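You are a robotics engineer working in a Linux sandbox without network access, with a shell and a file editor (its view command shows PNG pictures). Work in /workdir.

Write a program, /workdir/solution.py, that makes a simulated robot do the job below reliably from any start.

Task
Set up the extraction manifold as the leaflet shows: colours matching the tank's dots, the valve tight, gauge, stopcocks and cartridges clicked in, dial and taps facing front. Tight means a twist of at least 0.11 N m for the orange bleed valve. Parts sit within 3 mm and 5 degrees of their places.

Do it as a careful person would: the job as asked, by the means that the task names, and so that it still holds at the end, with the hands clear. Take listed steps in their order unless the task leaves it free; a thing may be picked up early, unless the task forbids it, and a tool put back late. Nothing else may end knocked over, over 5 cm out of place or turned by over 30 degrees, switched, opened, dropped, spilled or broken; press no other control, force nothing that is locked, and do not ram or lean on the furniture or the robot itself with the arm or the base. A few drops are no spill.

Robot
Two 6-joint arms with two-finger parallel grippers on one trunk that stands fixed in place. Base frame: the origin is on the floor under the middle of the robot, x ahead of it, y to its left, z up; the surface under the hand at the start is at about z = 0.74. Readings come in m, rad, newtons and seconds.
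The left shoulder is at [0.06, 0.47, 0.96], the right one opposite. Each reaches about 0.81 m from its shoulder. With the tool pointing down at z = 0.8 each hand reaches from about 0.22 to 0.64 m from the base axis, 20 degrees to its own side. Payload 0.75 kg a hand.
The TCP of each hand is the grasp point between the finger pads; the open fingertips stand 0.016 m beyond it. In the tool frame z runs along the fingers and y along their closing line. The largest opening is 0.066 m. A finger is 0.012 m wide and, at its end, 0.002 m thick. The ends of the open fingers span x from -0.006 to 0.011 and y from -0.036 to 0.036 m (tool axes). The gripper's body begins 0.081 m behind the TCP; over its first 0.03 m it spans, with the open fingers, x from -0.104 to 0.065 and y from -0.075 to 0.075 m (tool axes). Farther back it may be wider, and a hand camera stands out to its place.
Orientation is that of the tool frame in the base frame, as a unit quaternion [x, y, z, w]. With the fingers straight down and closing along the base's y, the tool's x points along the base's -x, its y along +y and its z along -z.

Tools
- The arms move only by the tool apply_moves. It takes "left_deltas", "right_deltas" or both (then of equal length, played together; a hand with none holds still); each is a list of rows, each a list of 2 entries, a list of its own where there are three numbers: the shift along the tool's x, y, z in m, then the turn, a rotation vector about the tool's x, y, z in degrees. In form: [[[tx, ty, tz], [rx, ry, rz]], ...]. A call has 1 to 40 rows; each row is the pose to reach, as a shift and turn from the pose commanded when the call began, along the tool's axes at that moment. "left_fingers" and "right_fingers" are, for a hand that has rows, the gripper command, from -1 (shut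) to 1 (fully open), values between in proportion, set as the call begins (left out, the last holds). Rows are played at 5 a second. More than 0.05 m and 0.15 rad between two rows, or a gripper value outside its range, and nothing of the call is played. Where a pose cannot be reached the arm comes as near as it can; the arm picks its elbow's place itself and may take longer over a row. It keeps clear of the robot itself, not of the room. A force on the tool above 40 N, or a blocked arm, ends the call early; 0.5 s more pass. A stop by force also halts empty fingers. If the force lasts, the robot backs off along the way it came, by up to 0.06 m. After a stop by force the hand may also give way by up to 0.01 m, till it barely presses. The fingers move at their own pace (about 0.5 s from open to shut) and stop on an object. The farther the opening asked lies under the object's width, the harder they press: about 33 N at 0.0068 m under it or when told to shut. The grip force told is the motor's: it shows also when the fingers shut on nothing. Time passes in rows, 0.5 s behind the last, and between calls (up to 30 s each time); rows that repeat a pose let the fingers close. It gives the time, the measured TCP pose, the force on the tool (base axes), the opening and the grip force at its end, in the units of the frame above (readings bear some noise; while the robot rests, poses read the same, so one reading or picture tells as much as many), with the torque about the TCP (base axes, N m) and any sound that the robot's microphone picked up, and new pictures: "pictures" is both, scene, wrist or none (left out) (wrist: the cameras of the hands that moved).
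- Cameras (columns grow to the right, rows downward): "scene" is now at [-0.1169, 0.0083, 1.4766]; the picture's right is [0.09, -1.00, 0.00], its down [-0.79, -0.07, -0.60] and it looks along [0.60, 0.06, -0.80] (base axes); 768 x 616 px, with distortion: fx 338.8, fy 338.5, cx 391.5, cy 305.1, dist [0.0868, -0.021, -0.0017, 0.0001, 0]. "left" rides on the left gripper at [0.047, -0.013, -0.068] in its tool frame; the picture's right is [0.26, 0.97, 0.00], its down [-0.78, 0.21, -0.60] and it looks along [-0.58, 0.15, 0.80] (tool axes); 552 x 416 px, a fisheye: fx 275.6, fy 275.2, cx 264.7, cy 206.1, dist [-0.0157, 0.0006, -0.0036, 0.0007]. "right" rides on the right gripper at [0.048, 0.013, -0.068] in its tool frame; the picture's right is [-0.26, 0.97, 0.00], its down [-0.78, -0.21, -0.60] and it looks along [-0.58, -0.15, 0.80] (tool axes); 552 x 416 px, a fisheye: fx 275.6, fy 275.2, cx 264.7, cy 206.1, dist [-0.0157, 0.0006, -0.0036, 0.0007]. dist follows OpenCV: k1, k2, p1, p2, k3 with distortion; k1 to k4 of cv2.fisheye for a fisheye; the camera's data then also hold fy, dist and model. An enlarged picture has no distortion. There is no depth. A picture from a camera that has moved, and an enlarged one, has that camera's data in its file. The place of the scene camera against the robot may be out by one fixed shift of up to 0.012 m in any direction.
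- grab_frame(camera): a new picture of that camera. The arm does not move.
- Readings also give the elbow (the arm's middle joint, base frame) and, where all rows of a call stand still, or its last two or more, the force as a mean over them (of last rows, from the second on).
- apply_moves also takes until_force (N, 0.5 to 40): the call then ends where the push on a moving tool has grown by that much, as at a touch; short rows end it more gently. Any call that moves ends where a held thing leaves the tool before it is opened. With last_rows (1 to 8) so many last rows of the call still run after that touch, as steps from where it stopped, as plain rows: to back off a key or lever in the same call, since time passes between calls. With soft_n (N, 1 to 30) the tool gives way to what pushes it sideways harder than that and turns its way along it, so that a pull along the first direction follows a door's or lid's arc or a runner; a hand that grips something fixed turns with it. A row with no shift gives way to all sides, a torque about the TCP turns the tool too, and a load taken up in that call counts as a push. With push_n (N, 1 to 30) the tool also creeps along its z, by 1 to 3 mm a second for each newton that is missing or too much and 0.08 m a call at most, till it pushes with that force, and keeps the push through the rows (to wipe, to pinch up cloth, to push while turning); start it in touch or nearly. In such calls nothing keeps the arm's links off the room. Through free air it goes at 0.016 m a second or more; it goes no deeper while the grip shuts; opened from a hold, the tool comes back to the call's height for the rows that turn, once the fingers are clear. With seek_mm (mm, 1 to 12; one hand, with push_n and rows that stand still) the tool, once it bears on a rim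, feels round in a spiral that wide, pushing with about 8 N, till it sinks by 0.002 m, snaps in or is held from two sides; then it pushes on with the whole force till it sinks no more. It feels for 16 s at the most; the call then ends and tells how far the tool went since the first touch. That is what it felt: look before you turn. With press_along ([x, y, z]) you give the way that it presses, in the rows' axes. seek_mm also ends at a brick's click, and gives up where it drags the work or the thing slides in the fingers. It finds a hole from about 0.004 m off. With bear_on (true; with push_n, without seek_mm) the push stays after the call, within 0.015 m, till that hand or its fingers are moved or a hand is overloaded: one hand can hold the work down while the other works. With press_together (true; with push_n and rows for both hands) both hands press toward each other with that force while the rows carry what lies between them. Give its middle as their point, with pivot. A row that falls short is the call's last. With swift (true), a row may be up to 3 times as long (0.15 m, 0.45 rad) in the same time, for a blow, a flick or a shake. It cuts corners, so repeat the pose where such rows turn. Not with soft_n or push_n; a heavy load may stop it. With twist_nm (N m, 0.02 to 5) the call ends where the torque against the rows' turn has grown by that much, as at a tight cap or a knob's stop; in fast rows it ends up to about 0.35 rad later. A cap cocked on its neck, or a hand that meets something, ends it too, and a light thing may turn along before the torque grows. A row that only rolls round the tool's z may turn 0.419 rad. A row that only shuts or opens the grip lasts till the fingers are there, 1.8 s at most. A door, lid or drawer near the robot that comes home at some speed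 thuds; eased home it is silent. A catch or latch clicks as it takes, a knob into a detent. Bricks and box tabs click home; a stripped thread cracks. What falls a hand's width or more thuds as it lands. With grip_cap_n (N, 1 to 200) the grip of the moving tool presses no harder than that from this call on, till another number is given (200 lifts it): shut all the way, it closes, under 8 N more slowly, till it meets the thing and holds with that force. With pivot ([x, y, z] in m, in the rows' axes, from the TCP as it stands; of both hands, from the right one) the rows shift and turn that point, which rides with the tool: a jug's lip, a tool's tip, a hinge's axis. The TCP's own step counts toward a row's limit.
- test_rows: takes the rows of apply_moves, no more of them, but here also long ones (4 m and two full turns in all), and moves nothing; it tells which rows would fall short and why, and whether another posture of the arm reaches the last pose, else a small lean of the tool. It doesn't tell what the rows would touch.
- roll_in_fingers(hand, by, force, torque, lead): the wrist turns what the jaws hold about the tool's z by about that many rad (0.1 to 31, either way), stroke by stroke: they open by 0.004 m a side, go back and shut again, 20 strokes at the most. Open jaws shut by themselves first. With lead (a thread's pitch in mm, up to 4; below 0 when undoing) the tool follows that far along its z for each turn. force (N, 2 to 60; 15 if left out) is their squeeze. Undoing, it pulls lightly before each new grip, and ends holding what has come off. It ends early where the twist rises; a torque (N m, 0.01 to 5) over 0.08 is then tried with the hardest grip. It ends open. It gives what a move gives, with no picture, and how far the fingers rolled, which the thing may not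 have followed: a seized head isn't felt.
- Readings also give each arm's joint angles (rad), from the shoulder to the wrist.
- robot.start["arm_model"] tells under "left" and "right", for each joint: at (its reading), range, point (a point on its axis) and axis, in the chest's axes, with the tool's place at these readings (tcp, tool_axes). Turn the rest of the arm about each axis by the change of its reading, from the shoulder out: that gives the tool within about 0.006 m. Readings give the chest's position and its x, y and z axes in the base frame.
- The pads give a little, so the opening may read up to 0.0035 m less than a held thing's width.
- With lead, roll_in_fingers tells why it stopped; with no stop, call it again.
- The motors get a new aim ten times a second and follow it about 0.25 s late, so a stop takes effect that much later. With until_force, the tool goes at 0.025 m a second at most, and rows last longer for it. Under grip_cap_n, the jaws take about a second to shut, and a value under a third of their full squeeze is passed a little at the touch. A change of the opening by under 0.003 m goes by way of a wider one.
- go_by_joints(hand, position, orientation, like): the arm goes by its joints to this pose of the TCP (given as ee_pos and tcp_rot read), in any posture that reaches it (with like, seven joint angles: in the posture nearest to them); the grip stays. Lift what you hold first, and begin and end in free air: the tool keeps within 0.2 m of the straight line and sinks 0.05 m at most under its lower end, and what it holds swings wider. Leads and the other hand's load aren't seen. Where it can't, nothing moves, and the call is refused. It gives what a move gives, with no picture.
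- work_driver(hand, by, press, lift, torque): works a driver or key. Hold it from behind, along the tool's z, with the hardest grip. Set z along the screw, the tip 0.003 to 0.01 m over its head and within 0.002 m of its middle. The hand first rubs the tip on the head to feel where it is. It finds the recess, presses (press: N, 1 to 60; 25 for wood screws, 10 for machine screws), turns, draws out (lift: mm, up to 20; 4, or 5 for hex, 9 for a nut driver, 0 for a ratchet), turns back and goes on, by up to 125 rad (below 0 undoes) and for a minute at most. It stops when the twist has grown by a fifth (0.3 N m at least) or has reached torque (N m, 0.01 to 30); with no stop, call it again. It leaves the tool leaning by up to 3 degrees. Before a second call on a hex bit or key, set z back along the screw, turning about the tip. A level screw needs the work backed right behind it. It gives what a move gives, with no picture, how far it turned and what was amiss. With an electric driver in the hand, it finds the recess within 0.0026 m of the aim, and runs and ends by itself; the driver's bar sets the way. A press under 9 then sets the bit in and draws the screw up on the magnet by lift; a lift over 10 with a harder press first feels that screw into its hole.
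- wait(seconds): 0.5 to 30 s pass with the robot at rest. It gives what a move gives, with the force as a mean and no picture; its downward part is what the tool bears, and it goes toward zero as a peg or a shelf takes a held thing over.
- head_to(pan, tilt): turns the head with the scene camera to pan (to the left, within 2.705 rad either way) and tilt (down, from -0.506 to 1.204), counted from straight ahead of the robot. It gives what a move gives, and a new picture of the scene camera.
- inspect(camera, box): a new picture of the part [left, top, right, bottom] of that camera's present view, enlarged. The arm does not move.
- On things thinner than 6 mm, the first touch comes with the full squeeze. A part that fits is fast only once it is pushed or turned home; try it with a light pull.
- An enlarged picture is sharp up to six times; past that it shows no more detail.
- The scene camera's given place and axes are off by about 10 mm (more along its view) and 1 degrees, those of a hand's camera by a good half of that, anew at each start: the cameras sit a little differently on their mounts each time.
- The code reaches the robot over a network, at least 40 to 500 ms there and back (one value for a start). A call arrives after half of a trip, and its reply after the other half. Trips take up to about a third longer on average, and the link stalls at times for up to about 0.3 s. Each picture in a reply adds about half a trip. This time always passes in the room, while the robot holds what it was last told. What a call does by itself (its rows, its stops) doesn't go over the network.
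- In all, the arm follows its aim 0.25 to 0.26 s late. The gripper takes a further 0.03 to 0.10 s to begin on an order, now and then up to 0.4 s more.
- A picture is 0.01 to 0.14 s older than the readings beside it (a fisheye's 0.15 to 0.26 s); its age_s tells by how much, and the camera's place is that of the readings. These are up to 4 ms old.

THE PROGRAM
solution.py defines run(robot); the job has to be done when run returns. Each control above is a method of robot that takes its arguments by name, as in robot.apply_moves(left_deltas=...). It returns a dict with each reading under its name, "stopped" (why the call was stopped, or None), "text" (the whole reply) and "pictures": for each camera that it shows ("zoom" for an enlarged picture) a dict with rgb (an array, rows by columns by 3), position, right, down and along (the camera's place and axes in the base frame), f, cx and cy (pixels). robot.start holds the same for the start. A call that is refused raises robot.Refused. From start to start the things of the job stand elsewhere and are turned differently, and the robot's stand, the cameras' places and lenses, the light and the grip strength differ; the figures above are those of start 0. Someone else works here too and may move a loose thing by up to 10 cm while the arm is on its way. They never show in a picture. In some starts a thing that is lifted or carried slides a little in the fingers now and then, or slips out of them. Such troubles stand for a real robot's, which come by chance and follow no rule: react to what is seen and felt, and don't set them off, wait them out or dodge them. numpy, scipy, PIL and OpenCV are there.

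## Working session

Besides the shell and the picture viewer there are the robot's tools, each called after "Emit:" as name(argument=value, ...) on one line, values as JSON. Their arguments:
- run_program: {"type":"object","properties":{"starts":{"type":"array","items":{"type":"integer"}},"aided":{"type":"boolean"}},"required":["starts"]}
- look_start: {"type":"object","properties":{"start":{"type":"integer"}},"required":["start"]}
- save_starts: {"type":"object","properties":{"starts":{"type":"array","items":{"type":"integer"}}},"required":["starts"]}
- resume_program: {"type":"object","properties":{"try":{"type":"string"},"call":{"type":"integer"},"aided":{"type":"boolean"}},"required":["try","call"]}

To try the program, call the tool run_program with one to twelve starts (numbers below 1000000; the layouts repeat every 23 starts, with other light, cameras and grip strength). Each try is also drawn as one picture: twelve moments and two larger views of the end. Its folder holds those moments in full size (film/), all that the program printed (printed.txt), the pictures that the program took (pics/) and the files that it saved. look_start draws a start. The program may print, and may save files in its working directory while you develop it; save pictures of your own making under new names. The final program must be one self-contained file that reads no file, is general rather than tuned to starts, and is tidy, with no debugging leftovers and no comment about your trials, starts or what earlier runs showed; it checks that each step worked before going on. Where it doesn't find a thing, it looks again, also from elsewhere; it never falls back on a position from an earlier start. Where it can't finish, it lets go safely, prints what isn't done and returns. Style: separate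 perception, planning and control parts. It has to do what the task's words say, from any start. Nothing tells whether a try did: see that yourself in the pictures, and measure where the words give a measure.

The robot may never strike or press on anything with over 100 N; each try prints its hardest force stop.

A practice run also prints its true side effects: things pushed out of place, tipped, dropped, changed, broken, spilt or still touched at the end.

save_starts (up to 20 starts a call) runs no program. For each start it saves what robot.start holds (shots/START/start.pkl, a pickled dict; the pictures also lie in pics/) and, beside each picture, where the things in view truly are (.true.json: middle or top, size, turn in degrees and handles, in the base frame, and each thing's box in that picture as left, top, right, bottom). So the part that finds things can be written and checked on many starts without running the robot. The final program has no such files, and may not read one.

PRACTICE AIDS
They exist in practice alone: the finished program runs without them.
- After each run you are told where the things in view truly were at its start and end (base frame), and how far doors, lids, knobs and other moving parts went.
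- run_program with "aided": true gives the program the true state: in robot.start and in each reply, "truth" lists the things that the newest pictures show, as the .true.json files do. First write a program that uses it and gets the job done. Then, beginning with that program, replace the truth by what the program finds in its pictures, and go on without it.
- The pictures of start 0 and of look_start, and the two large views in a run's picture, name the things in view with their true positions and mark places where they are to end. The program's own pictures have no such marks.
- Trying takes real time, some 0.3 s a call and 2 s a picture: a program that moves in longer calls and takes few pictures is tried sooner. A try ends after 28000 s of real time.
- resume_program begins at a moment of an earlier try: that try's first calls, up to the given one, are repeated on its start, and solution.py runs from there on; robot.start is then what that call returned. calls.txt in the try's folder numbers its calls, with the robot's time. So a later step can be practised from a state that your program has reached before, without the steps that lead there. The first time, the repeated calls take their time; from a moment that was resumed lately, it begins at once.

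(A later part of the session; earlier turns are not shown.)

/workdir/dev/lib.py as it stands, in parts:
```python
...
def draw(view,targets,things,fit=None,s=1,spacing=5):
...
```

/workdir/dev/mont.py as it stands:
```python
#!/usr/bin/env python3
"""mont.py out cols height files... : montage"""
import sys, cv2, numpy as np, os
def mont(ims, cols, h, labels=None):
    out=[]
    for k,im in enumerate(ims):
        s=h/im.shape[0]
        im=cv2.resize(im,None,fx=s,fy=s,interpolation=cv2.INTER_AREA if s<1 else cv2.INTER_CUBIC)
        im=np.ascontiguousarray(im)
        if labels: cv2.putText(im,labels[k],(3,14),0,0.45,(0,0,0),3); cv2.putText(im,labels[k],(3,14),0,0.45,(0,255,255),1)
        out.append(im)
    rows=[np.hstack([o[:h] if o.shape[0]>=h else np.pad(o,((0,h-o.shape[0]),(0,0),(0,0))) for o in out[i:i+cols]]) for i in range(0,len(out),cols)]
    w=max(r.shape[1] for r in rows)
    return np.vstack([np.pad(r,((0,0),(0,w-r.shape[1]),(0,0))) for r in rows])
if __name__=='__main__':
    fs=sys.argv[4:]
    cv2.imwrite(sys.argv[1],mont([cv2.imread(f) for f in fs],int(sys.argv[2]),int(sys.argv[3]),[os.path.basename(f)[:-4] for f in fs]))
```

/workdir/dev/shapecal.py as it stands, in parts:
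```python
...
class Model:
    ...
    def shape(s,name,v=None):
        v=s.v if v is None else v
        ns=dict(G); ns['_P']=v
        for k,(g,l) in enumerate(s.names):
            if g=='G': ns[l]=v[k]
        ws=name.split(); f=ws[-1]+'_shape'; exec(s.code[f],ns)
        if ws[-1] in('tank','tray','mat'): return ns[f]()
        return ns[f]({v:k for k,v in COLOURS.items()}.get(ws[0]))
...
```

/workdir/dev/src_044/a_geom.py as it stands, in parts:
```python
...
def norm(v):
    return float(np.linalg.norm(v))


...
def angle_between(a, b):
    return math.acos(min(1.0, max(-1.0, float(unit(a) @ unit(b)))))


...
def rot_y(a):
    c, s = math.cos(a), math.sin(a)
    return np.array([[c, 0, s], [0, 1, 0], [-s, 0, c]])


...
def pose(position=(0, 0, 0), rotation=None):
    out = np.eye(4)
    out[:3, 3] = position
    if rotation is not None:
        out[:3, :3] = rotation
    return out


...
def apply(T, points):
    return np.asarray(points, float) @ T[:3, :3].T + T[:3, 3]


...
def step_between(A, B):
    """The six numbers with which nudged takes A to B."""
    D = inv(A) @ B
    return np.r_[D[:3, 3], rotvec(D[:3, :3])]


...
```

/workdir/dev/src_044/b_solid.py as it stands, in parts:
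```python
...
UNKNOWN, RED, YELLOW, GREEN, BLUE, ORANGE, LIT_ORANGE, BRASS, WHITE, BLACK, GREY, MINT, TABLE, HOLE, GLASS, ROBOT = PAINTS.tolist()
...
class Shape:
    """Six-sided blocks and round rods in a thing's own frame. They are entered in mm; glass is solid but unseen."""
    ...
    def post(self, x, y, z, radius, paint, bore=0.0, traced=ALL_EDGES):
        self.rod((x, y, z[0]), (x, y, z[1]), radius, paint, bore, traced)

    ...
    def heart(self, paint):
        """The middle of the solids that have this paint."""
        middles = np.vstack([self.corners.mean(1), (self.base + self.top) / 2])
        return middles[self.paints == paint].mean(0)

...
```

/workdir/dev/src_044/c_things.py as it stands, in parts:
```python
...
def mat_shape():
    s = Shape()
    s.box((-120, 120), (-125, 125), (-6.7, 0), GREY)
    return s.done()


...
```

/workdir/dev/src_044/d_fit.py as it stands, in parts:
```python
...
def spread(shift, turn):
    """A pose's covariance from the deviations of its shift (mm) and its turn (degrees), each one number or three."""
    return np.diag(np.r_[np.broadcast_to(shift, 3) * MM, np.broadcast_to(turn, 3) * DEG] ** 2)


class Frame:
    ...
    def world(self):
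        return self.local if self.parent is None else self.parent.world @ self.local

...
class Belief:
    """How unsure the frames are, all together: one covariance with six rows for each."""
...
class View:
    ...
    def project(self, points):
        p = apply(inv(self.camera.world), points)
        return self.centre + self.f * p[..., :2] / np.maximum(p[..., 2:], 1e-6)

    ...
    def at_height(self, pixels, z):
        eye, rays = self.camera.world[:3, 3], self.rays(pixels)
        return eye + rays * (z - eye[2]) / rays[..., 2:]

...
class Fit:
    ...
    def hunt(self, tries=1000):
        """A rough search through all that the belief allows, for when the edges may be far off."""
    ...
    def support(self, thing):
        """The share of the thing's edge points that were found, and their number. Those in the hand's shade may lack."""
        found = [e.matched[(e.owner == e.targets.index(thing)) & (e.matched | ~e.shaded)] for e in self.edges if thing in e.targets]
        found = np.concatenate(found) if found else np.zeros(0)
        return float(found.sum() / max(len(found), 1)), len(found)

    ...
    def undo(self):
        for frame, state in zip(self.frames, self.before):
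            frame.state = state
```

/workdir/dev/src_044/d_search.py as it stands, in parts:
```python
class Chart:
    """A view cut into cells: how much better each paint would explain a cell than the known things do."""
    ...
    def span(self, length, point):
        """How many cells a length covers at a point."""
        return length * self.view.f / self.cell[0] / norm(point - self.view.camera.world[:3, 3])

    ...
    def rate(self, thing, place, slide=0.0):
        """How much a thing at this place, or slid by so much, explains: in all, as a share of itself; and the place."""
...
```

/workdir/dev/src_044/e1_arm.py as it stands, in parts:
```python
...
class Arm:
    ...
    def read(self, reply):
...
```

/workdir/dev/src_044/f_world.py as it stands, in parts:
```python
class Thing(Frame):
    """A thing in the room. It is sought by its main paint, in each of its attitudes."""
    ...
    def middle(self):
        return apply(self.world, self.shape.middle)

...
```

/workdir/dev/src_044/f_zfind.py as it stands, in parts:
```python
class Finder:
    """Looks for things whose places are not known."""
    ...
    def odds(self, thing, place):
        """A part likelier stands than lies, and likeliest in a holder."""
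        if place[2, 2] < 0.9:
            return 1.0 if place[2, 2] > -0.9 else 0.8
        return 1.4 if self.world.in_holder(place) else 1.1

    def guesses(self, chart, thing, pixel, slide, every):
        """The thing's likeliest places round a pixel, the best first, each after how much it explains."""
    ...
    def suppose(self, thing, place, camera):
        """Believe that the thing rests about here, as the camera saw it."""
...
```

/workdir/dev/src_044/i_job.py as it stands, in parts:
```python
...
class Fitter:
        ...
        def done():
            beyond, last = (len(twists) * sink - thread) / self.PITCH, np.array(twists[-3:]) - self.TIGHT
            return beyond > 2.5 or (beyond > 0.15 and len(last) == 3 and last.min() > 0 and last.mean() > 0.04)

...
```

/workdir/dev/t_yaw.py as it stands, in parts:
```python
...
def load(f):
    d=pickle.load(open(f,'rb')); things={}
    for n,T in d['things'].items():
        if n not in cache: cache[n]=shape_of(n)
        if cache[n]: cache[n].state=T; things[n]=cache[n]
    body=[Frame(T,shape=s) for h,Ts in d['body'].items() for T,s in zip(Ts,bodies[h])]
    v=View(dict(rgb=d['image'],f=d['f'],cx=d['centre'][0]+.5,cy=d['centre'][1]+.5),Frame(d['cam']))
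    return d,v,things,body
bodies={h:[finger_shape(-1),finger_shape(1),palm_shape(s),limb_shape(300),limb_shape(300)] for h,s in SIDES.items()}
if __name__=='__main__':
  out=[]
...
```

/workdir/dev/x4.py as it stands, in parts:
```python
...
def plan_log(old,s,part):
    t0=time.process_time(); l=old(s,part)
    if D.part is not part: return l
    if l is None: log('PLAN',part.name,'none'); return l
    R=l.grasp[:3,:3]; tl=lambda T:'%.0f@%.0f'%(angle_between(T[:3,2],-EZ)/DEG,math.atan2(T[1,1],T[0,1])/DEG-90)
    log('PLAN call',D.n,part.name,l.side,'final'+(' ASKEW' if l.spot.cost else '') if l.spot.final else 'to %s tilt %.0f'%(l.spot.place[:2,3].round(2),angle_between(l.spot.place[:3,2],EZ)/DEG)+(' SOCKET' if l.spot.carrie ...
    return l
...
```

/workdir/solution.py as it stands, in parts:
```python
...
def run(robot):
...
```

View /tmp/m.png

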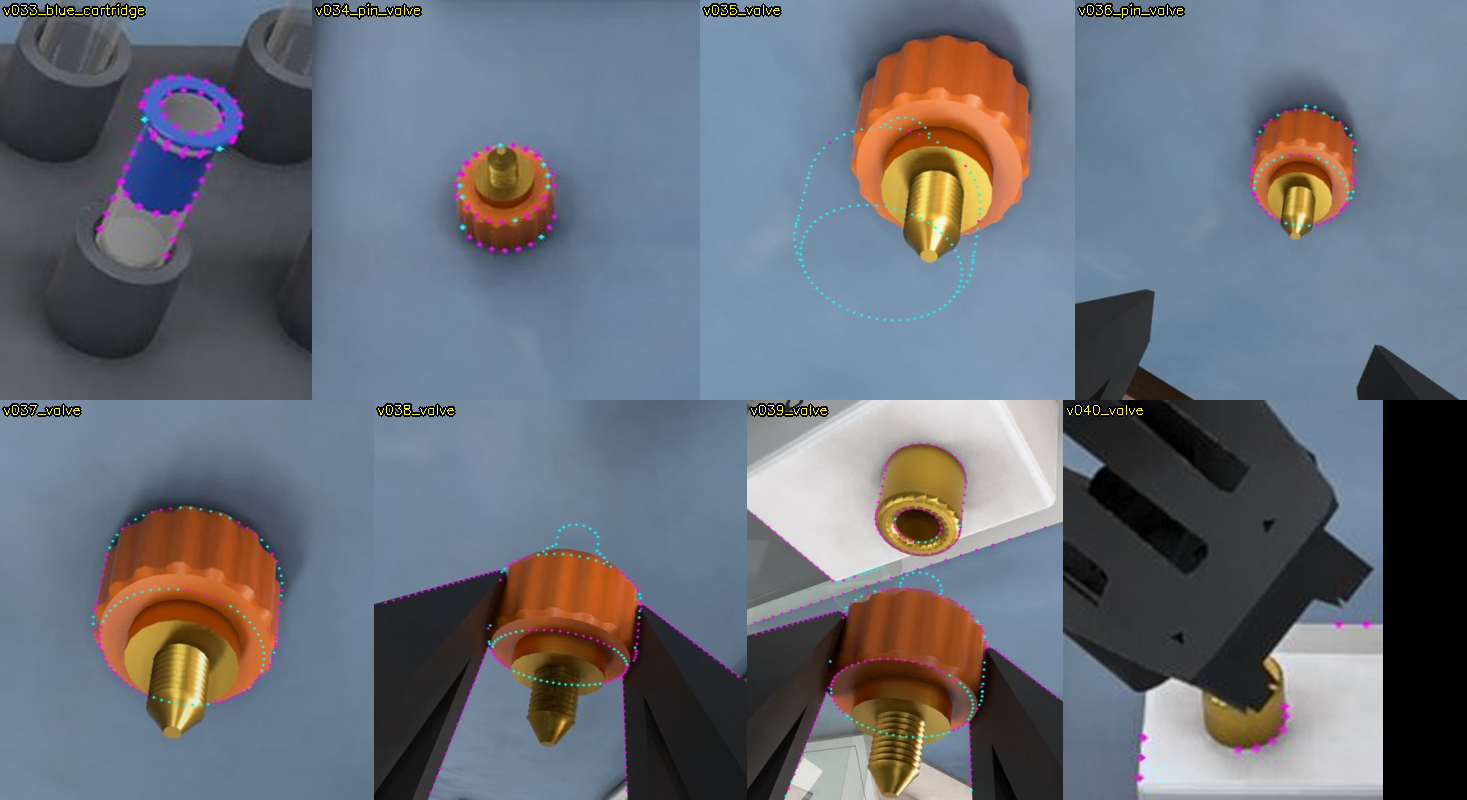

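```bash
cd /workdir; cat dev/src/b_solid.py | sed -n 1,148p | grep -n "def \|^[A-Z]" ; cat > dev/t_valve.py <<'EOF'
exec(open('/workdir/dev/t_yaw.py').read().split("if __name__")[0])
class W(World):
    def __init__(s,things,body):
        s.belief=Belief(); s._t=things; s.body=body
        s.table,s.tank,s.tray,s.mat=(things[n] if n in things else Thing(n,mat_shape(),GREY) for n in ('table','tank','tray','mat'))
    def things(s,besides=None): return [t for t in s._t.values() if t is not besides]
    def scenery(s): return s.things()+s.body
ims=[]
for n in sys.argv[2:]:
    d,v,things,body=load('/workdir/runs/%s/view%03d.pkl'%(sys.argv[1],int(n))); w=W(things,body); F=Finder(w); thing=things[d['targets'][0]]
    for t in things.values(): t.found=True
    pixel=v.project(apply(thing.world,thing.shape.heart(thing.paint))); others=[o for o in w.scenery() if o is not thing]
    grain=thing.shape.reach/25*v.f/norm(v.at_height(pixel,TABLE_TOP)-v.camera.world[:3,3]); chart=Chart(v,others,max(grain,2)); k=0; tried=[]
    for gain,share,place in F.guesses(chart,thing,pixel,.6,1):
        if all(norm(step_between(place,o)/[.02,.02,.02,.45,.45,.45])>1 for o in tried):
            tried.append(place); F.suppose(thing,place,v.camera); fit=Fit(w.belief,[(v,[thing])],others+[thing]).hunt(500).run()
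            g,sh,_=chart.rate(thing,thing.world); sup=fit.support(thing)[0]; u=chart.span(MM,thing.middle())**2
            print(n,'tilt %.0f'%(angle_between(place[:3,2],EZ)/DEG),'g0 %.0f sh %.2f'%(gain/u,share),'-> tilt %.0f'%(angle_between(thing.world[:3,2],EZ)/DEG),'g %.0f sh %.2f sup %.2f'%(g/u,sh,sup),'worth %.0f'%(g/u*(.5+sup)*F.odds(thing,thing.world)))
            if len(tried)<=3: cv2.imwrite('/tmp/v%d.png'%len(ims),draw(v,[thing],others+[thing],fit)); ims.append('/tmp/v%d.png'%len(ims))
            fit.undo()
os.system('python3 /workdir/dev/mont.py /tmp/m.png 6 350 '+' '.join(ims))
EOF
OPENBLAS_NUM_THREADS=1 python3 dev/t_valve.py 044_start49 34 36
```

```text
6:PAINTS = np.arange(16)
7:UNKNOWN, RED, YELLOW, GREEN, BLUE, ORANGE, LIT_ORANGE, BRASS, WHITE, BLACK, GREY, MINT, TABLE, HOLE, GLASS, ROBOT = PAINTS.tolist()
8:COLOURS = {RED: 'red', YELLOW: 'yellow', GREEN: 'green', BLUE: 'blue'}
9:VAGUE = (UNKNOWN, HOLE)
10:NO_EDGES, TOP_EDGES, ALL_EDGES = range(3)
19:    def __init__(self):
22:    def block(self, corners, paint, traced=ALL_EDGES):
26:    def box(self, x, y, z, paint, traced=ALL_EDGES):
29:    def rod(self, a, b, radius, paint, bore=0.0, traced=ALL_EDGES):
33:    def post(self, x, y, z, radius, paint, bore=0.0, traced=ALL_EDGES):
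36:    def done(self):
57:    def skin(self, spacing):
59:        def shares(length):
74:    def heart(self, paint):
79:    def deck(self, points):
86:    def distance(self, points):
97:    def cast(self, eye, rays):
119:    def outline(self, eye, spacing):
144:    def _spread(counts):
34 tilt 0 g0 405 sh 0.66 -> tilt 3 g 407 sh 0.66 sup 0.78 worth 573
34 tilt 180 g0 536 sh 0.90 -> tilt 180 g 537 sh 0.90 sup 0.75 worth 537
34 tilt 63 g0 414 sh 0.67 -> tilt 65 g 414 sh 0.67 sup 0.76 worth 523
34 tilt 63 g0 406 sh 0.66 -> tilt 63 g 397 sh 0.65 sup 0.60 worth 436
34 tilt 63 g0 404 sh 0.65 -> tilt 65 g 404 sh 0.66 sup 0.57 worth 434
34 tilt 63 g0 385 sh 0.63 -> tilt 60 g 389 sh 0.63 sup 0.56 worth 413
34 tilt 90 g0 378 sh 0.62 -> tilt 91 g 378 sh 0.62 sup 0.48 worth 370
36 tilt 63 g0 570 sh 0.70 -> tilt 61 g 578 sh 0.69 sup 0.44 worth 545
36 tilt 63 g0 579 sh 0.70 -> tilt 60 g 582 sh 0.69 sup 0.42 worth 535
36 tilt 63 g0 591 sh 0.70 -> tilt 71 g 601 sh 0.70 sup 0.52 worth 610
36 tilt 63 g0 584 sh 0.70 -> tilt 64 g 598 sh 0.69 sup 0.55 worth 625
36 tilt 90 g0 559 sh 0.70 -> tilt 92 g 546 sh 0.67 sup 0.44 worth 512
36 tilt 180 g0 550 sh 0.86 -> tilt 178 g 656 sh 0.90 sup 0.45 worth 501
```

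View /tmp/m.png

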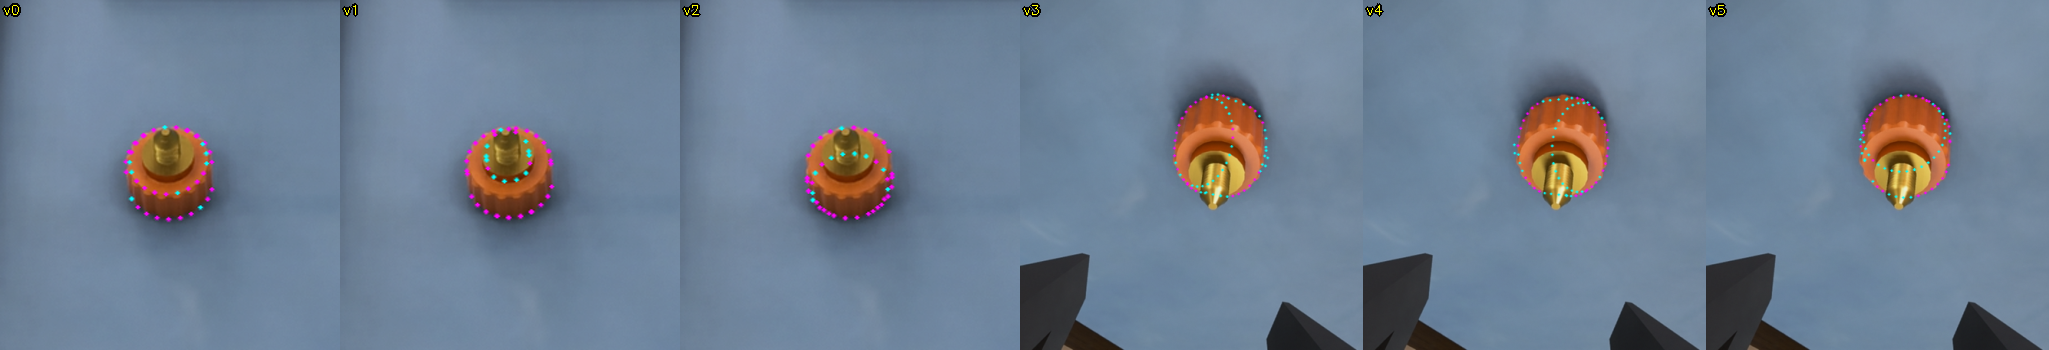

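```bash
cd /workdir; cat > /tmp/vs.py <<'EOF'
exec(open('/workdir/dev/t_valve.py').read().split("ims=[]")[0])
def vshape(a,b,c,d):
    s = Shape()
    s.post(0, 0, (0, 4.7), 1.2, BRASS, traced=NO_EDGES)
    s.post(0, 0, (4.7, 11), 3.9, BRASS)
    s.post(0, 0, (11, a), b, BRASS)
    s.post(0, 0, (a, 17.7), c, ORANGE)
    s.post(0, 0, (17.7, d), 11.5, ORANGE, traced=NO_EDGES)
    s.post(0, 0, (d, 28), 12.85, ORANGE)
    s.post(0, 0, (28, 30.4), 11.5, ORANGE, traced=NO_EDGES)
    s.post(0, 0, (30.4, 30.45), 11.5, LIT_ORANGE, traced=TOP_EDGES)
    return s.done()
ims=[]
for n in (37,39):
  for par in ((13,7,7,19),(12.5,7.3,7.3,19.5),(14,7.3,7.3,20)):
    d,v,things,body=load('/workdir/runs/044_start49/view%03d.pkl'%n); w=W(things,body); F=Finder(w); thing=things['valve']; thing.shape=vshape(*par)
    T=thing.world@pose((0,0,48*MM),rot_y(math.pi)); w.put(thing,T,spread(2,4)); others=[o for o in w.scenery() if o is not thing]
    fit=Fit(w.belief,[(v,[thing])],others+[thing]).hunt(2000).run((20,14,9,5,4)); print(n,par,fit.support(thing),d6(step_between(T,thing.world)))
    im=draw(v,[thing],others+[thing],fit); p=v.project(thing.middle()).astype(int); r=int(v.f*.022/norm(thing.middle()-v.camera.world[:3,3]))
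    cv2.imwrite('/tmp/v%d.png'%len(ims),im[max(p[1]-r,0):p[1]+r,max(p[0]-r,0):p[0]+r]); ims.append('/tmp/v%d.png'%len(ims))
os.system('python3 /workdir/dev/mont.py /tmp/m.png 3 520 '+' '.join(ims))
EOF
OPENBLAS_NUM_THREADS=1 python3 /tmp/vs.py
```

```text
37 (13, 7, 7, 19) (0.6486486486486487, 148) [-0.21  4.53  0.69  8.74  0.71  0.08]
37 (12.5, 7.3, 7.3, 19.5) (0.7222222222222222, 144) [-0.09  5.54 -0.    9.8   0.59 -0.03]
37 (14, 7.3, 7.3, 20) (0.6388888888888888, 144) [-0.48  1.03  1.9   2.74  1.07 -0.01]
39 (13, 7, 7, 19) (0.512, 125) [ 1.19  4.95  1.28 11.49 -3.1  -0.2 ]
39 (12.5, 7.3, 7.3, 19.5) (0.5178571428571429, 112) [-0.73 -2.74  3.04 -3.61  1.36  0.06]
39 (14, 7.3, 7.3, 20) (0.47692307692307695, 130) [ -1.06  -3.52   1.93 -11.09   4.35  -0.11]
```

View /tmp/m.png

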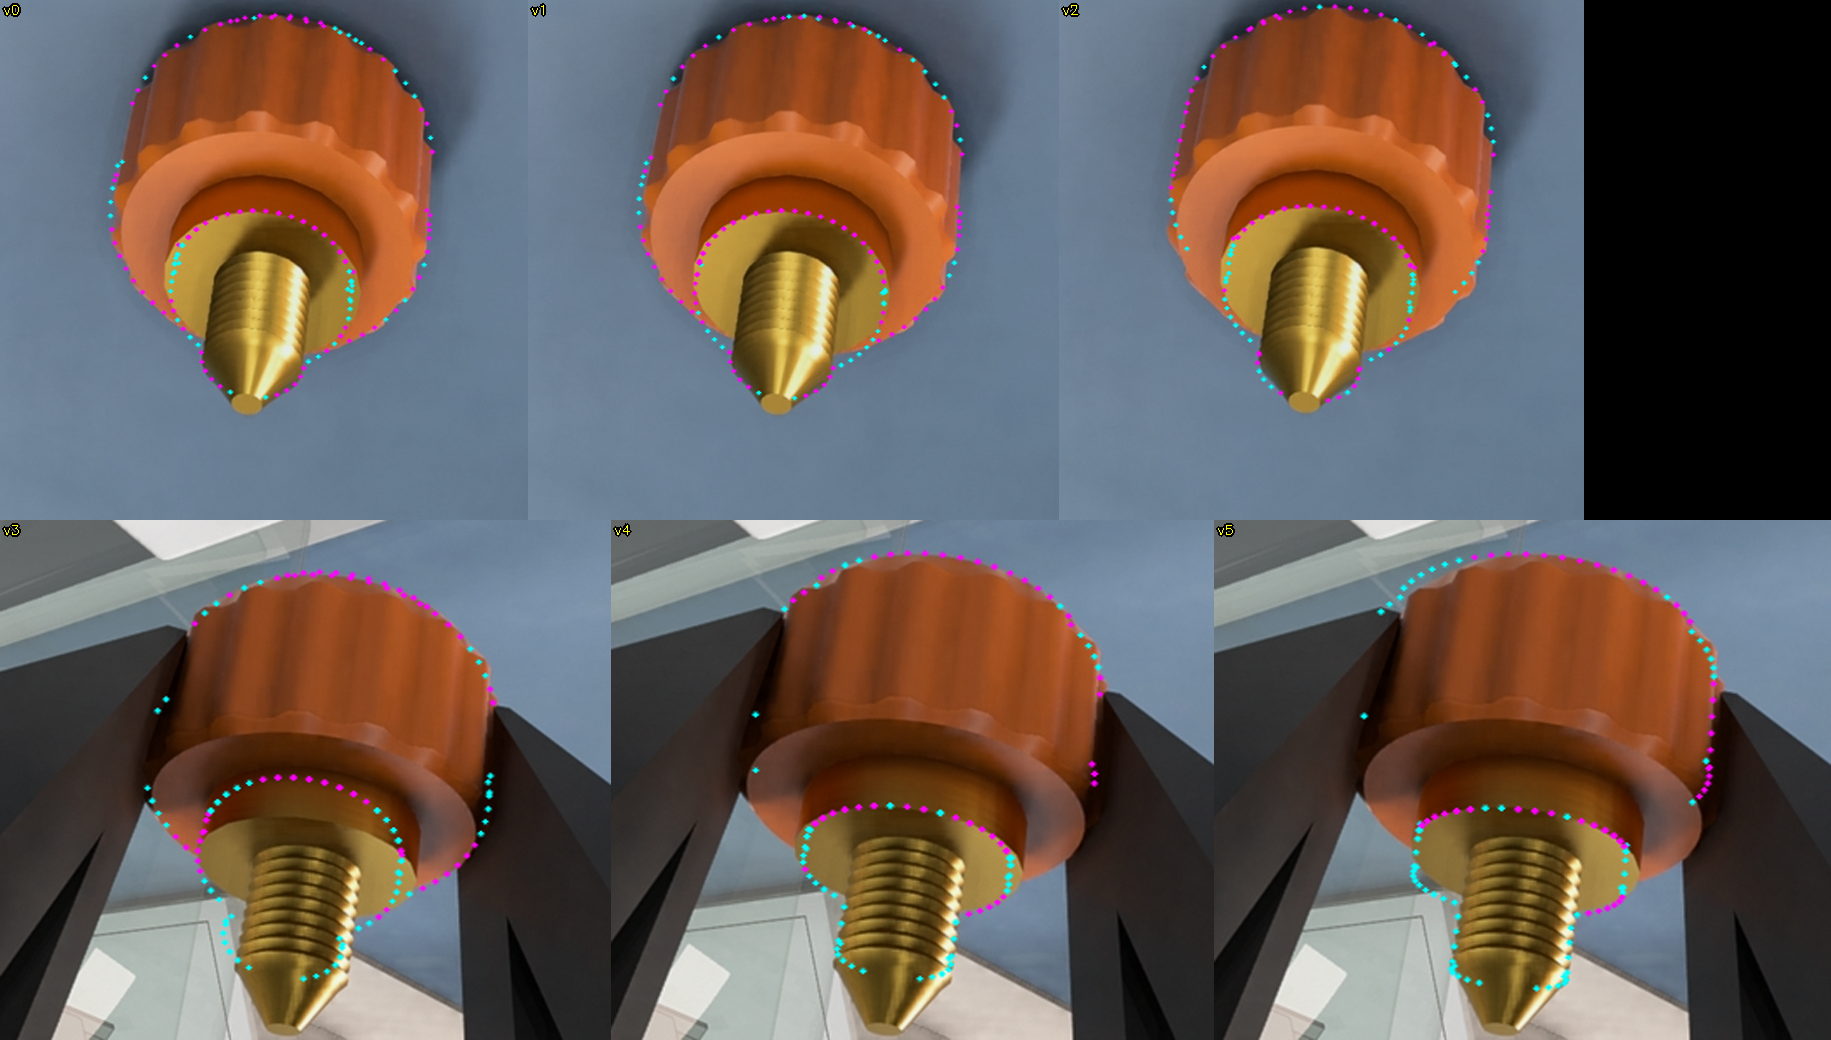

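```bash
cd /workdir; cat dev/src/g_plan.py; cat dev/t_plan.py dev/tp
```

```text
# ======================================================================================
# Planning
# ======================================================================================


class Obstacles:
    """Things as they stand at one moment."""

    NEAR = 20 * MM

    def __init__(self, things):
        self.things = []
        for thing in things:
            corners = apply(thing.world, thing.shape.hull)
            self.things.append((thing.shape, inv(thing.world), corners.min(0) - self.NEAR, corners.max(0) + self.NEAR))

    def gaps(self, points):
        """How far each point is from the nearest thing, counted up to NEAR."""
        flat = points.reshape(-1, 3)
        gaps, least, most = np.full(len(flat), self.NEAR), flat.min(0), flat.max(0)
        for shape, back, low, high in self.things:
            if (least < high).all() and (most > low).all():
                near = np.flatnonzero(((flat > low) & (flat < high)).all(1))
                if len(near):
                    gaps[near] = np.minimum(gaps[near], shape.distance(apply(back, flat[near])))
        return gaps.reshape(points.shape[:-1])


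class Probes:
    """Points all over a hand, and how much room each should have."""

    def __init__(self, arm):
        fingers = []
        for finger in arm.fingers:
            fine, coarse = finger.shape.skin(4 * MM), finger.shape.skin(12 * MM)
            fingers.append(np.vstack([fine[fine[:, 2] > -22 * MM], coarse[coarse[:, 2] <= -22 * MM]]))
        palm = arm.tool.shape.skin(18 * MM)
        self.shut = np.vstack(fingers + [palm])
        self.sides = np.repeat([-1, 1, 0], [len(points) for points in fingers + [palm]])
        self.margins = np.minimum(0.5 * MM + 0.055 * (FINGERTIP[2] - self.shut[:, 2]), 9 * MM)
        self.corners = np.vstack([self.shut[self.shut[:, 2] > 15 * MM][::4], arm.tool.shape.hull])

    def at(self, opening):
        return self.shut + np.outer(self.sides, EY * opening / 2)


@dataclasses.dataclass
class Access:
    """How wide the fingers open at a part, and where the hand comes from or goes to."""
    opening: float
    back: np.ndarray
    cost: float


@dataclasses.dataclass
class Spot:
    """Where a part may be put, at what cost: into a carrier or (None) on the table. It is let go its drop above."""
    place: np.ndarray
    cost: float
    carrier: Thing = None
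    drop: float = 0.0
    final: bool = False


@dataclasses.dataclass
class Leg:
    """One hand takes a part to its seat, or sets it down on the way there. Last is the hand that is to seat it."""
    side: str
    grasp: np.ndarray
    width: float
    taking: Access
    spot: Spot
    last: str


class Planner:
    """Finds grasps, places to change the grasp or the hand, and ways there."""

    BACK, LIFT, GRAZE = 35 * MM, 40 * MM, 3.5 * MM
    ROOM = 0.05
    DETOUR, ASKEW = 2.5, 5.0

    def __init__(self, world):
        self.world = world
        self.probes = {side: Probes(arm) for side, arm in world.arms.items()}

    def lowest(self, side, tools):
        """The height of the hand's lowest point at each tool pose."""
        return (tools[:, 2, :3] @ self.probes[side].corners.T).min(1) + tools[:, 2, 3]

    def effort(self, side, part, tools, rises):
        """The cost of each tool pose for an arm, by its posture there and above; infinite where it is out of reach.

        A stretched arm takes its own friction for a great force and stops, the sooner the more it carries.
        """
        arm = self.world.arms[side]
        above = tools.copy()
        above[:, 2, 3] += rises
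        q, raised = arm.angles_for(tools), arm.angles_for(above)
        room = np.minimum(arm.chain.room(q), arm.chain.room(raised))
        stretch = ramp(np.minimum(q[:, 2], raised[:, 2]), *part.kind.elbow)
        lean = np.arccos(np.clip(-tools[:, 2, 2], -1, 1))
        cost = 0.7 * lean ** 2 + 1.5 * ramp(room, 0.35, 0) ** 2 + 4 * stretch ** 2 + 0.25 * q[:, 3] ** 2 + 0.04 * q[:, 5] ** 2
        return np.where((room > self.ROOM) & (stretch < 1) & (self.lowest(side, tools) > TABLE_TOP), cost, np.inf)

    def access(self, side, tool, width, obstacles, own, graze=0.0):
        """The best way for open fingers to come to a tool pose or leave it, or None. Own is the part between them.

        At a high cost they may lack as much of their room as graze says.
        """
        arm, probes, best = self.world.arms[side], self.probes[side], None
        ways = [-tool[:3, 2], unit(EZ - tool[:3, 2]), EZ]
        shut = (obstacles.gaps(apply(tool, probes.at(width))) - probes.margins).min()
        for gap, narrow in ((7 * MM, 0), (4 * MM, 0.25), (2.5 * MM, 0.6)):
            if shut <= -graze or (best and best.cost <= narrow):
                break
            points = apply(tool, probes.at(width + 2 * gap))
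            there = min(shut, (obstacles.gaps(points) - probes.margins).min())
            for k, way in enumerate(ways if there > -graze else []):
                if arm.chain.room(arm.angles_for(shifted(tool, way * self.BACK))) < self.ROOM:
                    continue
                swept = points + np.linspace(0.15, 1, 5)[:, None, None] * way * self.BACK
                spare = min(there, (obstacles.gaps(swept) - probes.margins).min())
                cost = narrow + 0.05 * k + float(ramp(spare, 4 * MM, 0)) ** 2 + 3 * max(-spare / MM, 0)
                if spare > -graze and (not best or cost < best.cost) and own.gaps(swept).min() > 1.5 * MM:
                    best = Access(width + 2 * gap, way * self.BACK, cost)
                    if spare == there:
                        break
        return best

    def leaving(self, side, part, tool, place, width):
        """The best way for the hand to leave a part at a place, or None."""
        own = Obstacles([Frame(place, shape=part.shape)])
        return self.access(side, tool, width, Obstacles(self.world.things(part)), own, self.GRAZE)

    def gap(self, side, tool):
        """How near a hand would be to anything at a tool pose."""
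        return Obstacles(self.world.things()).gaps(apply(tool, self.probes[side].at(self.world.arms[side].width))).min()

    def stations(self, part, attitudes, count=1):
        """Spots on the free table where the part can be set down."""
        world = self.world
        obstacles = Obstacles([t for t in world.things(part) if t is not world.table])
        spots = np.array([(x, y, TABLE_TOP) for x in np.arange(0.26, 0.52, 0.03) for y in np.arange(-0.2, 0.21, 0.04)])
        spots = spots[(world.inland(spots) > 55 * MM) & (spots[:, 0] < world.tank.world[0, 3] - 0.1)]
        found = []
        if part.bulky:
            if world.mat.found:
                spots = np.vstack([spots, world.mat.world[:3, 3]])
            skin = part.shape.skin(15 * MM)
            skin = skin[skin[:, 2] < 20 * MM] + EZ * 9 * MM
            for yaw in Kind.HEADINGS * DEG:
                points = spots[:, None] + skin @ rot_z(yaw).T
                free = (obstacles.gaps(points).min(1) > 8 * MM) & (world.inland(points).min(1) > -10 * MM)
                found += [Spot(pose(spot, rot_z(yaw)), self.DETOUR) for spot in spots[free]]
            return found
        ring = np.array([(r * math.cos(a), r * math.sin(a), 5 * MM) for r in (0, 0.02, 0.045) for a in np.arange(8) * math.pi / 4])
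        chosen = []
        for spot in sorted(spots, key=lambda p: math.hypot(p[0] - 0.38, p[1])):
            if len(chosen) < count and obstacles.gaps(spot + ring).min() > 15 * MM and all(norm(spot - p) > 0.07 for p in chosen):
                chosen.append(spot)
        for spot, attitude, yaw in itertools.product(chosen, attitudes, Kind.HEADINGS * DEG):
            R = rot_z(yaw) @ attitude
            place = spot - (R @ part.shape.middle) * [1, 1, 0] - EZ * (part.shape.hull @ R[2]).min()
            found.append(Spot(pose(place, R), self.DETOUR + (0.5 if R[2, 2] < 0.9 else part.kind.wobble)))
        return found

    def sockets(self, part):
        """A stopcock hardly stands on the table, but it can wait loosely in the free port of another colour."""
        if part.kind.name != 'stopcock':
            return []
        obstacles, carrier = Obstacles(self.world.things(part)), self.world.carrier(part)[0]
        ports = [self.world.seat(other) for other in self.world.of_kind('stopcock') if other is not part]
        return [Spot(port @ pose(rotation=rot_z(yaw)), self.DETOUR, carrier)
                for port in ports if obstacles.gaps(apply(port, [EZ * 20 * MM])) > 10 * MM for yaw in Kind.HEADINGS * DEG]

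    def leg(self, part):
        """The first leg of the cheapest way of the part to its seat, or None. At a cost, a dial or a tap may get there askew."""
        kind, seat, carrier = part.kind, self.world.seat(part), self.world.carrier(part)[0]
        seats = [Spot(seat @ pose(rotation=rot_z(yaw)), 0, carrier, drop, True) for drop in kind.drops for yaw in kind.yaws]
        askew = [Spot(seat @ pose(rotation=rot_z(yaw)), self.ASKEW + abs(wrap(yaw)), carrier, 0, True)
                 for yaw in Kind.HEADINGS[1:] * DEG if len(kind.mistakes)]
        best, rests = self._search(part, seats), [R for R in kind.rests if R[2, 2] > -0.9]
        for attitudes, count, fair in ((rests[:1], 1, self.DETOUR + 1.5), (rests, 1, 2 * self.DETOUR + 1.5), (rests, 3, np.inf)):
            if best is None or best[0] > fair:
                best = self._search(part, seats + askew + self.sockets(part) + self.stations(part, attitudes, count)) or best

    def twist(self, part):
        """A leg that turns a part in its seat toward the front, as far as goes well with one grasp; or None."""
        world, found = self.world, []
        turn = -world.misfit(part)[3]
        for bite in np.unique(np.minimum(np.array([15, 30, 45, 65]) * DEG, abs(turn))):
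            place = part.world @ pose(rotation=rot_z(np.sign(turn) * bite))
            cost, leg = self._search(part, [Spot(place, 0, world.carrier(part)[0], 0, True)]) or (0, None)
            if leg and np.ptp(world.arms[leg.side].angles_for(np.array([part.world, place]) @ leg.grasp), axis=0).max() < 1.4:
                found.append((cost - 4 * bite, leg))
        return min(found, key=lambda each: each[0], default=(0, None))[1]

    def _search(self, part, spots):
        """Spots and grasps form a graph. Room for the hand is only checked where the cheapest way needs it."""
        world, kind, sides, holder = self.world, part.kind, list(self.world.arms), self.world.holder(part)
        grasps, widths, prices = kind.grasps, kind.widths, kind.costs
        if holder:
            grasps, widths, prices = np.r_[grasps, [inv(part.local)]], np.r_[widths, world.arms[holder].width + PAD_GIVE], np.r_[prices, 0]
        legs, spots = 1 if all(spot.final for spot in spots) else 4, [Spot(part.world, np.inf)] + spots
        places = np.array([shifted(spot.place, EZ * spot.drop) for spot in spots])
        goal, inside = np.array([(spot.final, spot.carrier is not None) for spot in spots]).T
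        drops, toll = np.array([(spot.drop, spot.cost) for spot in spots]).T
        toll += drops / (10 * MM) + (drops / (20 * MM)) ** 2
        tools = (places[:, None] @ grasps).reshape(-1, 4, 4)
        keys = np.round(tools[:, :3].reshape(-1, 12) @ np.sqrt(np.arange(2, 14)), 7)
        _, first, index = np.unique(keys, return_index=True, return_inverse=True)
        rises = np.where(inside, kind.rise - drops, self.LIFT)[first // len(grasps)]
        tools = tools[first]
        costs = np.concatenate([self.effort(side, part, tools, rises) + self.dislike(part, side, tools) for side in sides])
        index = np.hstack([index.reshape(len(places), -1) + k * len(first) for k in range(len(sides))])
        blind = 3 * np.maximum(kind.lean_to_see - np.arctan2(-grasps[:, 2, 0], -grasps[:, 2, 2]), 0)
        extra = np.tile(prices / 2 + np.outer(inside, blind), len(sides))
        obstacles, checked = Obstacles(world.things(part)), {}
        if holder:
            column = (sides.index(holder) + 1) * len(grasps) - 1
            extra[0], extra[0, column], costs[index[0, column]], checked[index[0, column]] = np.inf, 0, 0, None
        useful = np.isfinite(costs[index]).sum(0) > 1
        columns, index, extra = np.flatnonzero(useful), index[:, useful], extra[:, useful]
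        while useful.any():
            table = costs[index] + extra
            left, steps = np.where(goal, 0, np.inf), []
            for _ in range(legs):
                onward = table + (left + toll)[:, None]
                steps.append(onward.argmin(0))
                total = table + onward.min(0)
                steps.append(total.argmin(1))
                left = np.where(goal, 0, total.min(1))
            if not np.isfinite(left[0]):
                return None
            way, place = [], 0
            while not goal[place]:
                column = steps.pop()[place]
                way += [(place, column), (steps[-1][column], column)]
                place = steps.pop()[column]
            new = [(place, column) for place, column in way if index[place, column] not in checked]
            for place, column in new:
                side, g = divmod(columns[column], len(grasps))
                own = Obstacles([Frame(places[place], shape=part.shape)])
                graze = self.GRAZE * (place == 0 and part.world[2, 2] < 0.9)
                access = self.access(sides[side], places[place] @ grasps[g], widths[g], obstacles, own, graze)
                checked[index[place, column]] = access
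                costs[index[place, column]] += access.cost if access else np.inf
            if not new:
                target, column = way[1]
                side, g = divmod(columns[column], len(grasps))
                last = sides[columns[way[-1][1]] // len(grasps)]
                return left[0], Leg(sides[side], grasps[g], widths[g], checked[index[0, column]], spots[target], last)
        return None

    @staticmethod
    def dislike(part, side, tools):
        """The cost of tool poses like those at which something went wrong with this part."""
        cost = np.zeros(len(tools))
        for T in (T for hand, T in part.shunned if hand == side):
            cost += 1.5 * np.exp(-(((tools - T) / [0.7, 0.7, 0.7, 0.02]) ** 2).sum((1, 2)))
        return cost

    def order(self, parts):
        """Parts of one kind, those first whose seats are farthest for the hand that fills them.

        Yet sooner come the stopcocks that may need a free port on their way, and those that a jolt would topple.
        """
        def urgency(part):
            leg = part.found and self.leg(part)
            if not leg:
                return 0
            stretch = norm(self.world.seat(part)[:3, 3] - self.world.arms[leg.last].chain.shoulder)
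            loose = part.world[2, 2] > 0.9 and not self.world.in_holder(part.world)
            return stretch + (part.kind.name == 'stopcock') * ((leg.spot.cost > 0) + 2 * loose)
        return sorted(parts, key=urgency, reverse=True) if len(parts) > 1 else parts

    def aside(self, part):
        """The tool pose that sets the held part down on the free table with the least effort and fall; or None."""
        side = self.world.holder(part)
        attitudes = [part.world[:3, :3]] + [leaning(0, lean) @ part.local[:3, :3] for lean in (-0.4, 0, 0.4, 0.8)]
        tools = np.array([spot.place @ inv(part.local) for spot in self.stations(part, attitudes, 3)]).reshape(-1, 4, 4)
        if not len(tools):
            return None
        falls = np.maximum(TABLE_TOP + 2 * MM - self.lowest(side, tools), 0)
        tools[:, 2, 3] += falls
        costs = self.effort(side, part, tools, self.LIFT) + falls / (3 * MM)
        return tools[costs.argmin()] if np.isfinite(costs.min()) else None

    def swing(self, part, opening):
        """The best arc of tool poses, about the origin of a seated knob, for turning it clockwise; and the hand."""
        seat, obstacles, best = self.world.seat(part)[:3, 3], Obstacles(self.world.things(part)), (0, None, None)
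        headings = np.arange(180, -180, -5) * DEG
        for (side, arm), lean in itertools.product(self.world.arms.items(), np.arange(0, 51, 10) * DEG):
            arc = np.array([pose(EZ * 25 * MM - R @ [1.5 * MM, 0, 11 * MM], R) for R in (leaning(h, lean) for h in headings)])
            tools, probes = pose(seat) @ arc, self.probes[side]
            q = arm.angles_for(tools)
            free = arm.chain.room(q) > 0.1
            for k in np.flatnonzero(free):
                free[k] = (obstacles.gaps(apply(tools[k], probes.at(opening))) - probes.margins).min() > 3 * MM
            first = 0
            for k in range(len(arc)):
                if not free[k] or not free[k - 1] or np.abs(q[k] - q[k - 1]).max() > 0.25:
                    first = k
                first = max(first, k - 24)
                worth = (k - first) * (1 - 0.75 * lean) * (1 - 0.6 * ramp(q[first:k + 1, 2].min(), 0.9, 0.55))
                if worth > best[0]:
                    best = worth, side, arc[first:k + 1]
        return best[1:]

    def way(self, side, goal):
        """Joint angles that lead to the goal over all that is between: the arm is raised at both ends as needed."""
        arm, probes, load = self.world.arms[side], self.probes[side], self.world.load(side)
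        other = next(a for a in self.world.arms.values() if a is not arm)
        obstacles = Obstacles(self.world.things(load) + other.body)
        points, margins = probes.at(arm.width)[::2], probes.margins[::2]
        if load:
            skin = apply(load.local, load.shape.skin((14 if load.bulky else 7) * MM))
            points, margins = np.vstack([points, skin]), np.r_[margins, np.full(len(skin), 2 * MM)]
        ends = [(obstacles.gaps(apply(arm.pose_at(q), points)) - margins).min() for q in (arm.angles, goal)]
        raised, best = np.array([0, -1, 0, 0, 0, 0]), None
        for up, down in sorted(itertools.product((0, 0.08, 0.17, 0.28, 0.42), repeat=2), key=sum):
            path = [arm.angles + up * raised] * (up > 0) + [goal + down * raised] * (down > 0) + [goal]
            if (arm.chain.room(np.array(path)) < 0).any():
                continue
            poses = []
            for a, b in zip([arm.angles] + path, path):
                count = math.ceil(norm((b - a) * [0.6, 0.6, 0.4, 0.25, 0.25, 0.12]) / 0.015) + 1
                poses += [arm.pose_at(q) for q in np.linspace(a, b, count + 1)[1:]]
            poses = np.array(poses)
            spare = (obstacles.gaps(points @ poses[:, :3, :3].transpose(0, 2, 1) + poses[:, None, :3, 3]) - margins).min(1)
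            wanted = np.full(len(poses), 9 * MM)
            for end, T in zip(ends, (arm.tool.world, poses[-1])):
                wanted = np.minimum(wanted, end - 2 * MM + 0.08 * np.linalg.norm(poses[:, :3, 3] - T[:3, 3], axis=1))
            short = (wanted - spare).max()
            if short <= 0:
                return path
            if best is None or short < best[0]:
                best = short, path, spare.min()
        return best[1] if best and best[2] > min(0, *ends) - 2 * MM else None
"""Offline: plan the whole job on the saved worlds, assuming each leg works."""
import sys; sys.path.insert(0,'/workdir/dev')
from fake import *
import fake
TANK={0:(.485,.06),1:(.535,-.09),3:(.485,-.09),6:(.485,.06)}
for arg in sys.argv[1:]:
    k,*xy=arg.split(','); k=int(k)
    w=pickle.load(open('/workdir/mosaics/world%d.pkl'%k,'rb')); kinds=make_kinds()
    for (kk,c),p in w.parts.items(): p.kind=kinds[kk]; p.shape=p.kind.shape(c)
    truth=json.load(open(glob.glob('/workdir/shots/%d/pics/*scene*.true.json'%k)[0])); truth=truth if isinstance(truth,list) else truth['things']
    off=np.mean([np.array(t['centre'])-part_of(w,t['name']).middle() for t in truth if 'collection' in t['name']],0)*[1,1,0]
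    if xy: off=np.r_[np.array(xy,float)-w.tank.world[:2,3],0]
    for t in [w.tank,w.tray,w.mat,*w.parts.values()]: t.state=shifted(t.state,off)
    pl=Planner(w); print('layout',k,w.tank.world[:2,3].round(3)); t0=time.process_time()
    for name in os.environ.get('ORDER',' '.join(Job.ORDER)).split():
        line=[]
        for p in pl.order(w.of_kind(name)):
            s=p.name.split()[0][0] if p.colour else ''
            for _ in range(5):
                l=pl.leg(p)
                if l is None: s+=' NONE'; break
                a=w.arms[l.side]; e=lambda T,r:min(a.angles_for(T)[2],a.angles_for(shifted(T,EZ*r))[2]); T=l.spot.place@l.grasp
                s+=' %s%.0f/%.1f/%.1f'%(l.side[0].upper(),angle_between(T[:3,2],-EZ)/DEG,e(p.world@l.grasp,.04),e(T,p.kind.rise if l.spot.final else .04))+('v%.0f'%(l.spot.drop/MM) if l.spot.drop else ''); s+='' if l.spot.final else 'S' if l.spot.carrier else 'T%.0f'%(angle_between(l.spot.place[:3,2],EZ)/DEG); p.state=l.spot.place
                if l.spot.final: s+='ASKEW%.0f'%(step_between(w.seat(p),l.spot.place)[5]/DEG) if l.spot.cost else ''; break
            p.state=w.seat(p); p.seated=True; line.append(s)
            if name=='valve':
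                side,arc=pl.swing(p,34*MM); line.append('swing %d lean %.0f elbow %.2f'%(len(arc),angle_between(arc[0][:3,2],-EZ)/DEG,w.arms[side].angles_for(pose(p.world[:3,3])@arc)[:,2].min()))
        print('  ',name[:5],' |'.join(line),flush=True)
    line=[]
    for p in w.of_kind('cartridge'): p.parent=w.carrier(p)[0]; p.state=w.carrier(p)[1]
    for p in w.of_kind('stopcock'):
        l=pl.twist(p)
        if l is None: line.append('NONE'); continue
        T=p.world@l.grasp; R=l.grasp[:3,:3]
        line.append('%s h%.0f %.0f@%.0f g%.1f c%.1f'%(l.side[0].upper(),apply(l.grasp,FINGERTIP-EZ*Kind.DEPTH)[2]/MM,math.atan2(-R[2,0],-R[2,2])/DEG,math.atan2(T[1,1],T[0,1])/DEG-90,(l.taking.opening-l.width)/2/MM,l.taking.cost))
    print('   repair',' |'.join(line))
    print('   %.0fs'%(time.process_time()-t0))
#!/bin/bash
cd /workdir; export OPENBLAS_NUM_THREADS=1
python dev/t_plan.py $1 > /tmp/a.txt 2>&1 & python dev/t_plan.py $2 > /tmp/b.txt 2>&1; wait; cat /tmp/a.txt /tmp/b.txt | tr -d '\n' | sed 's/layout/\nlayout/g; s/   / ; /g'
```

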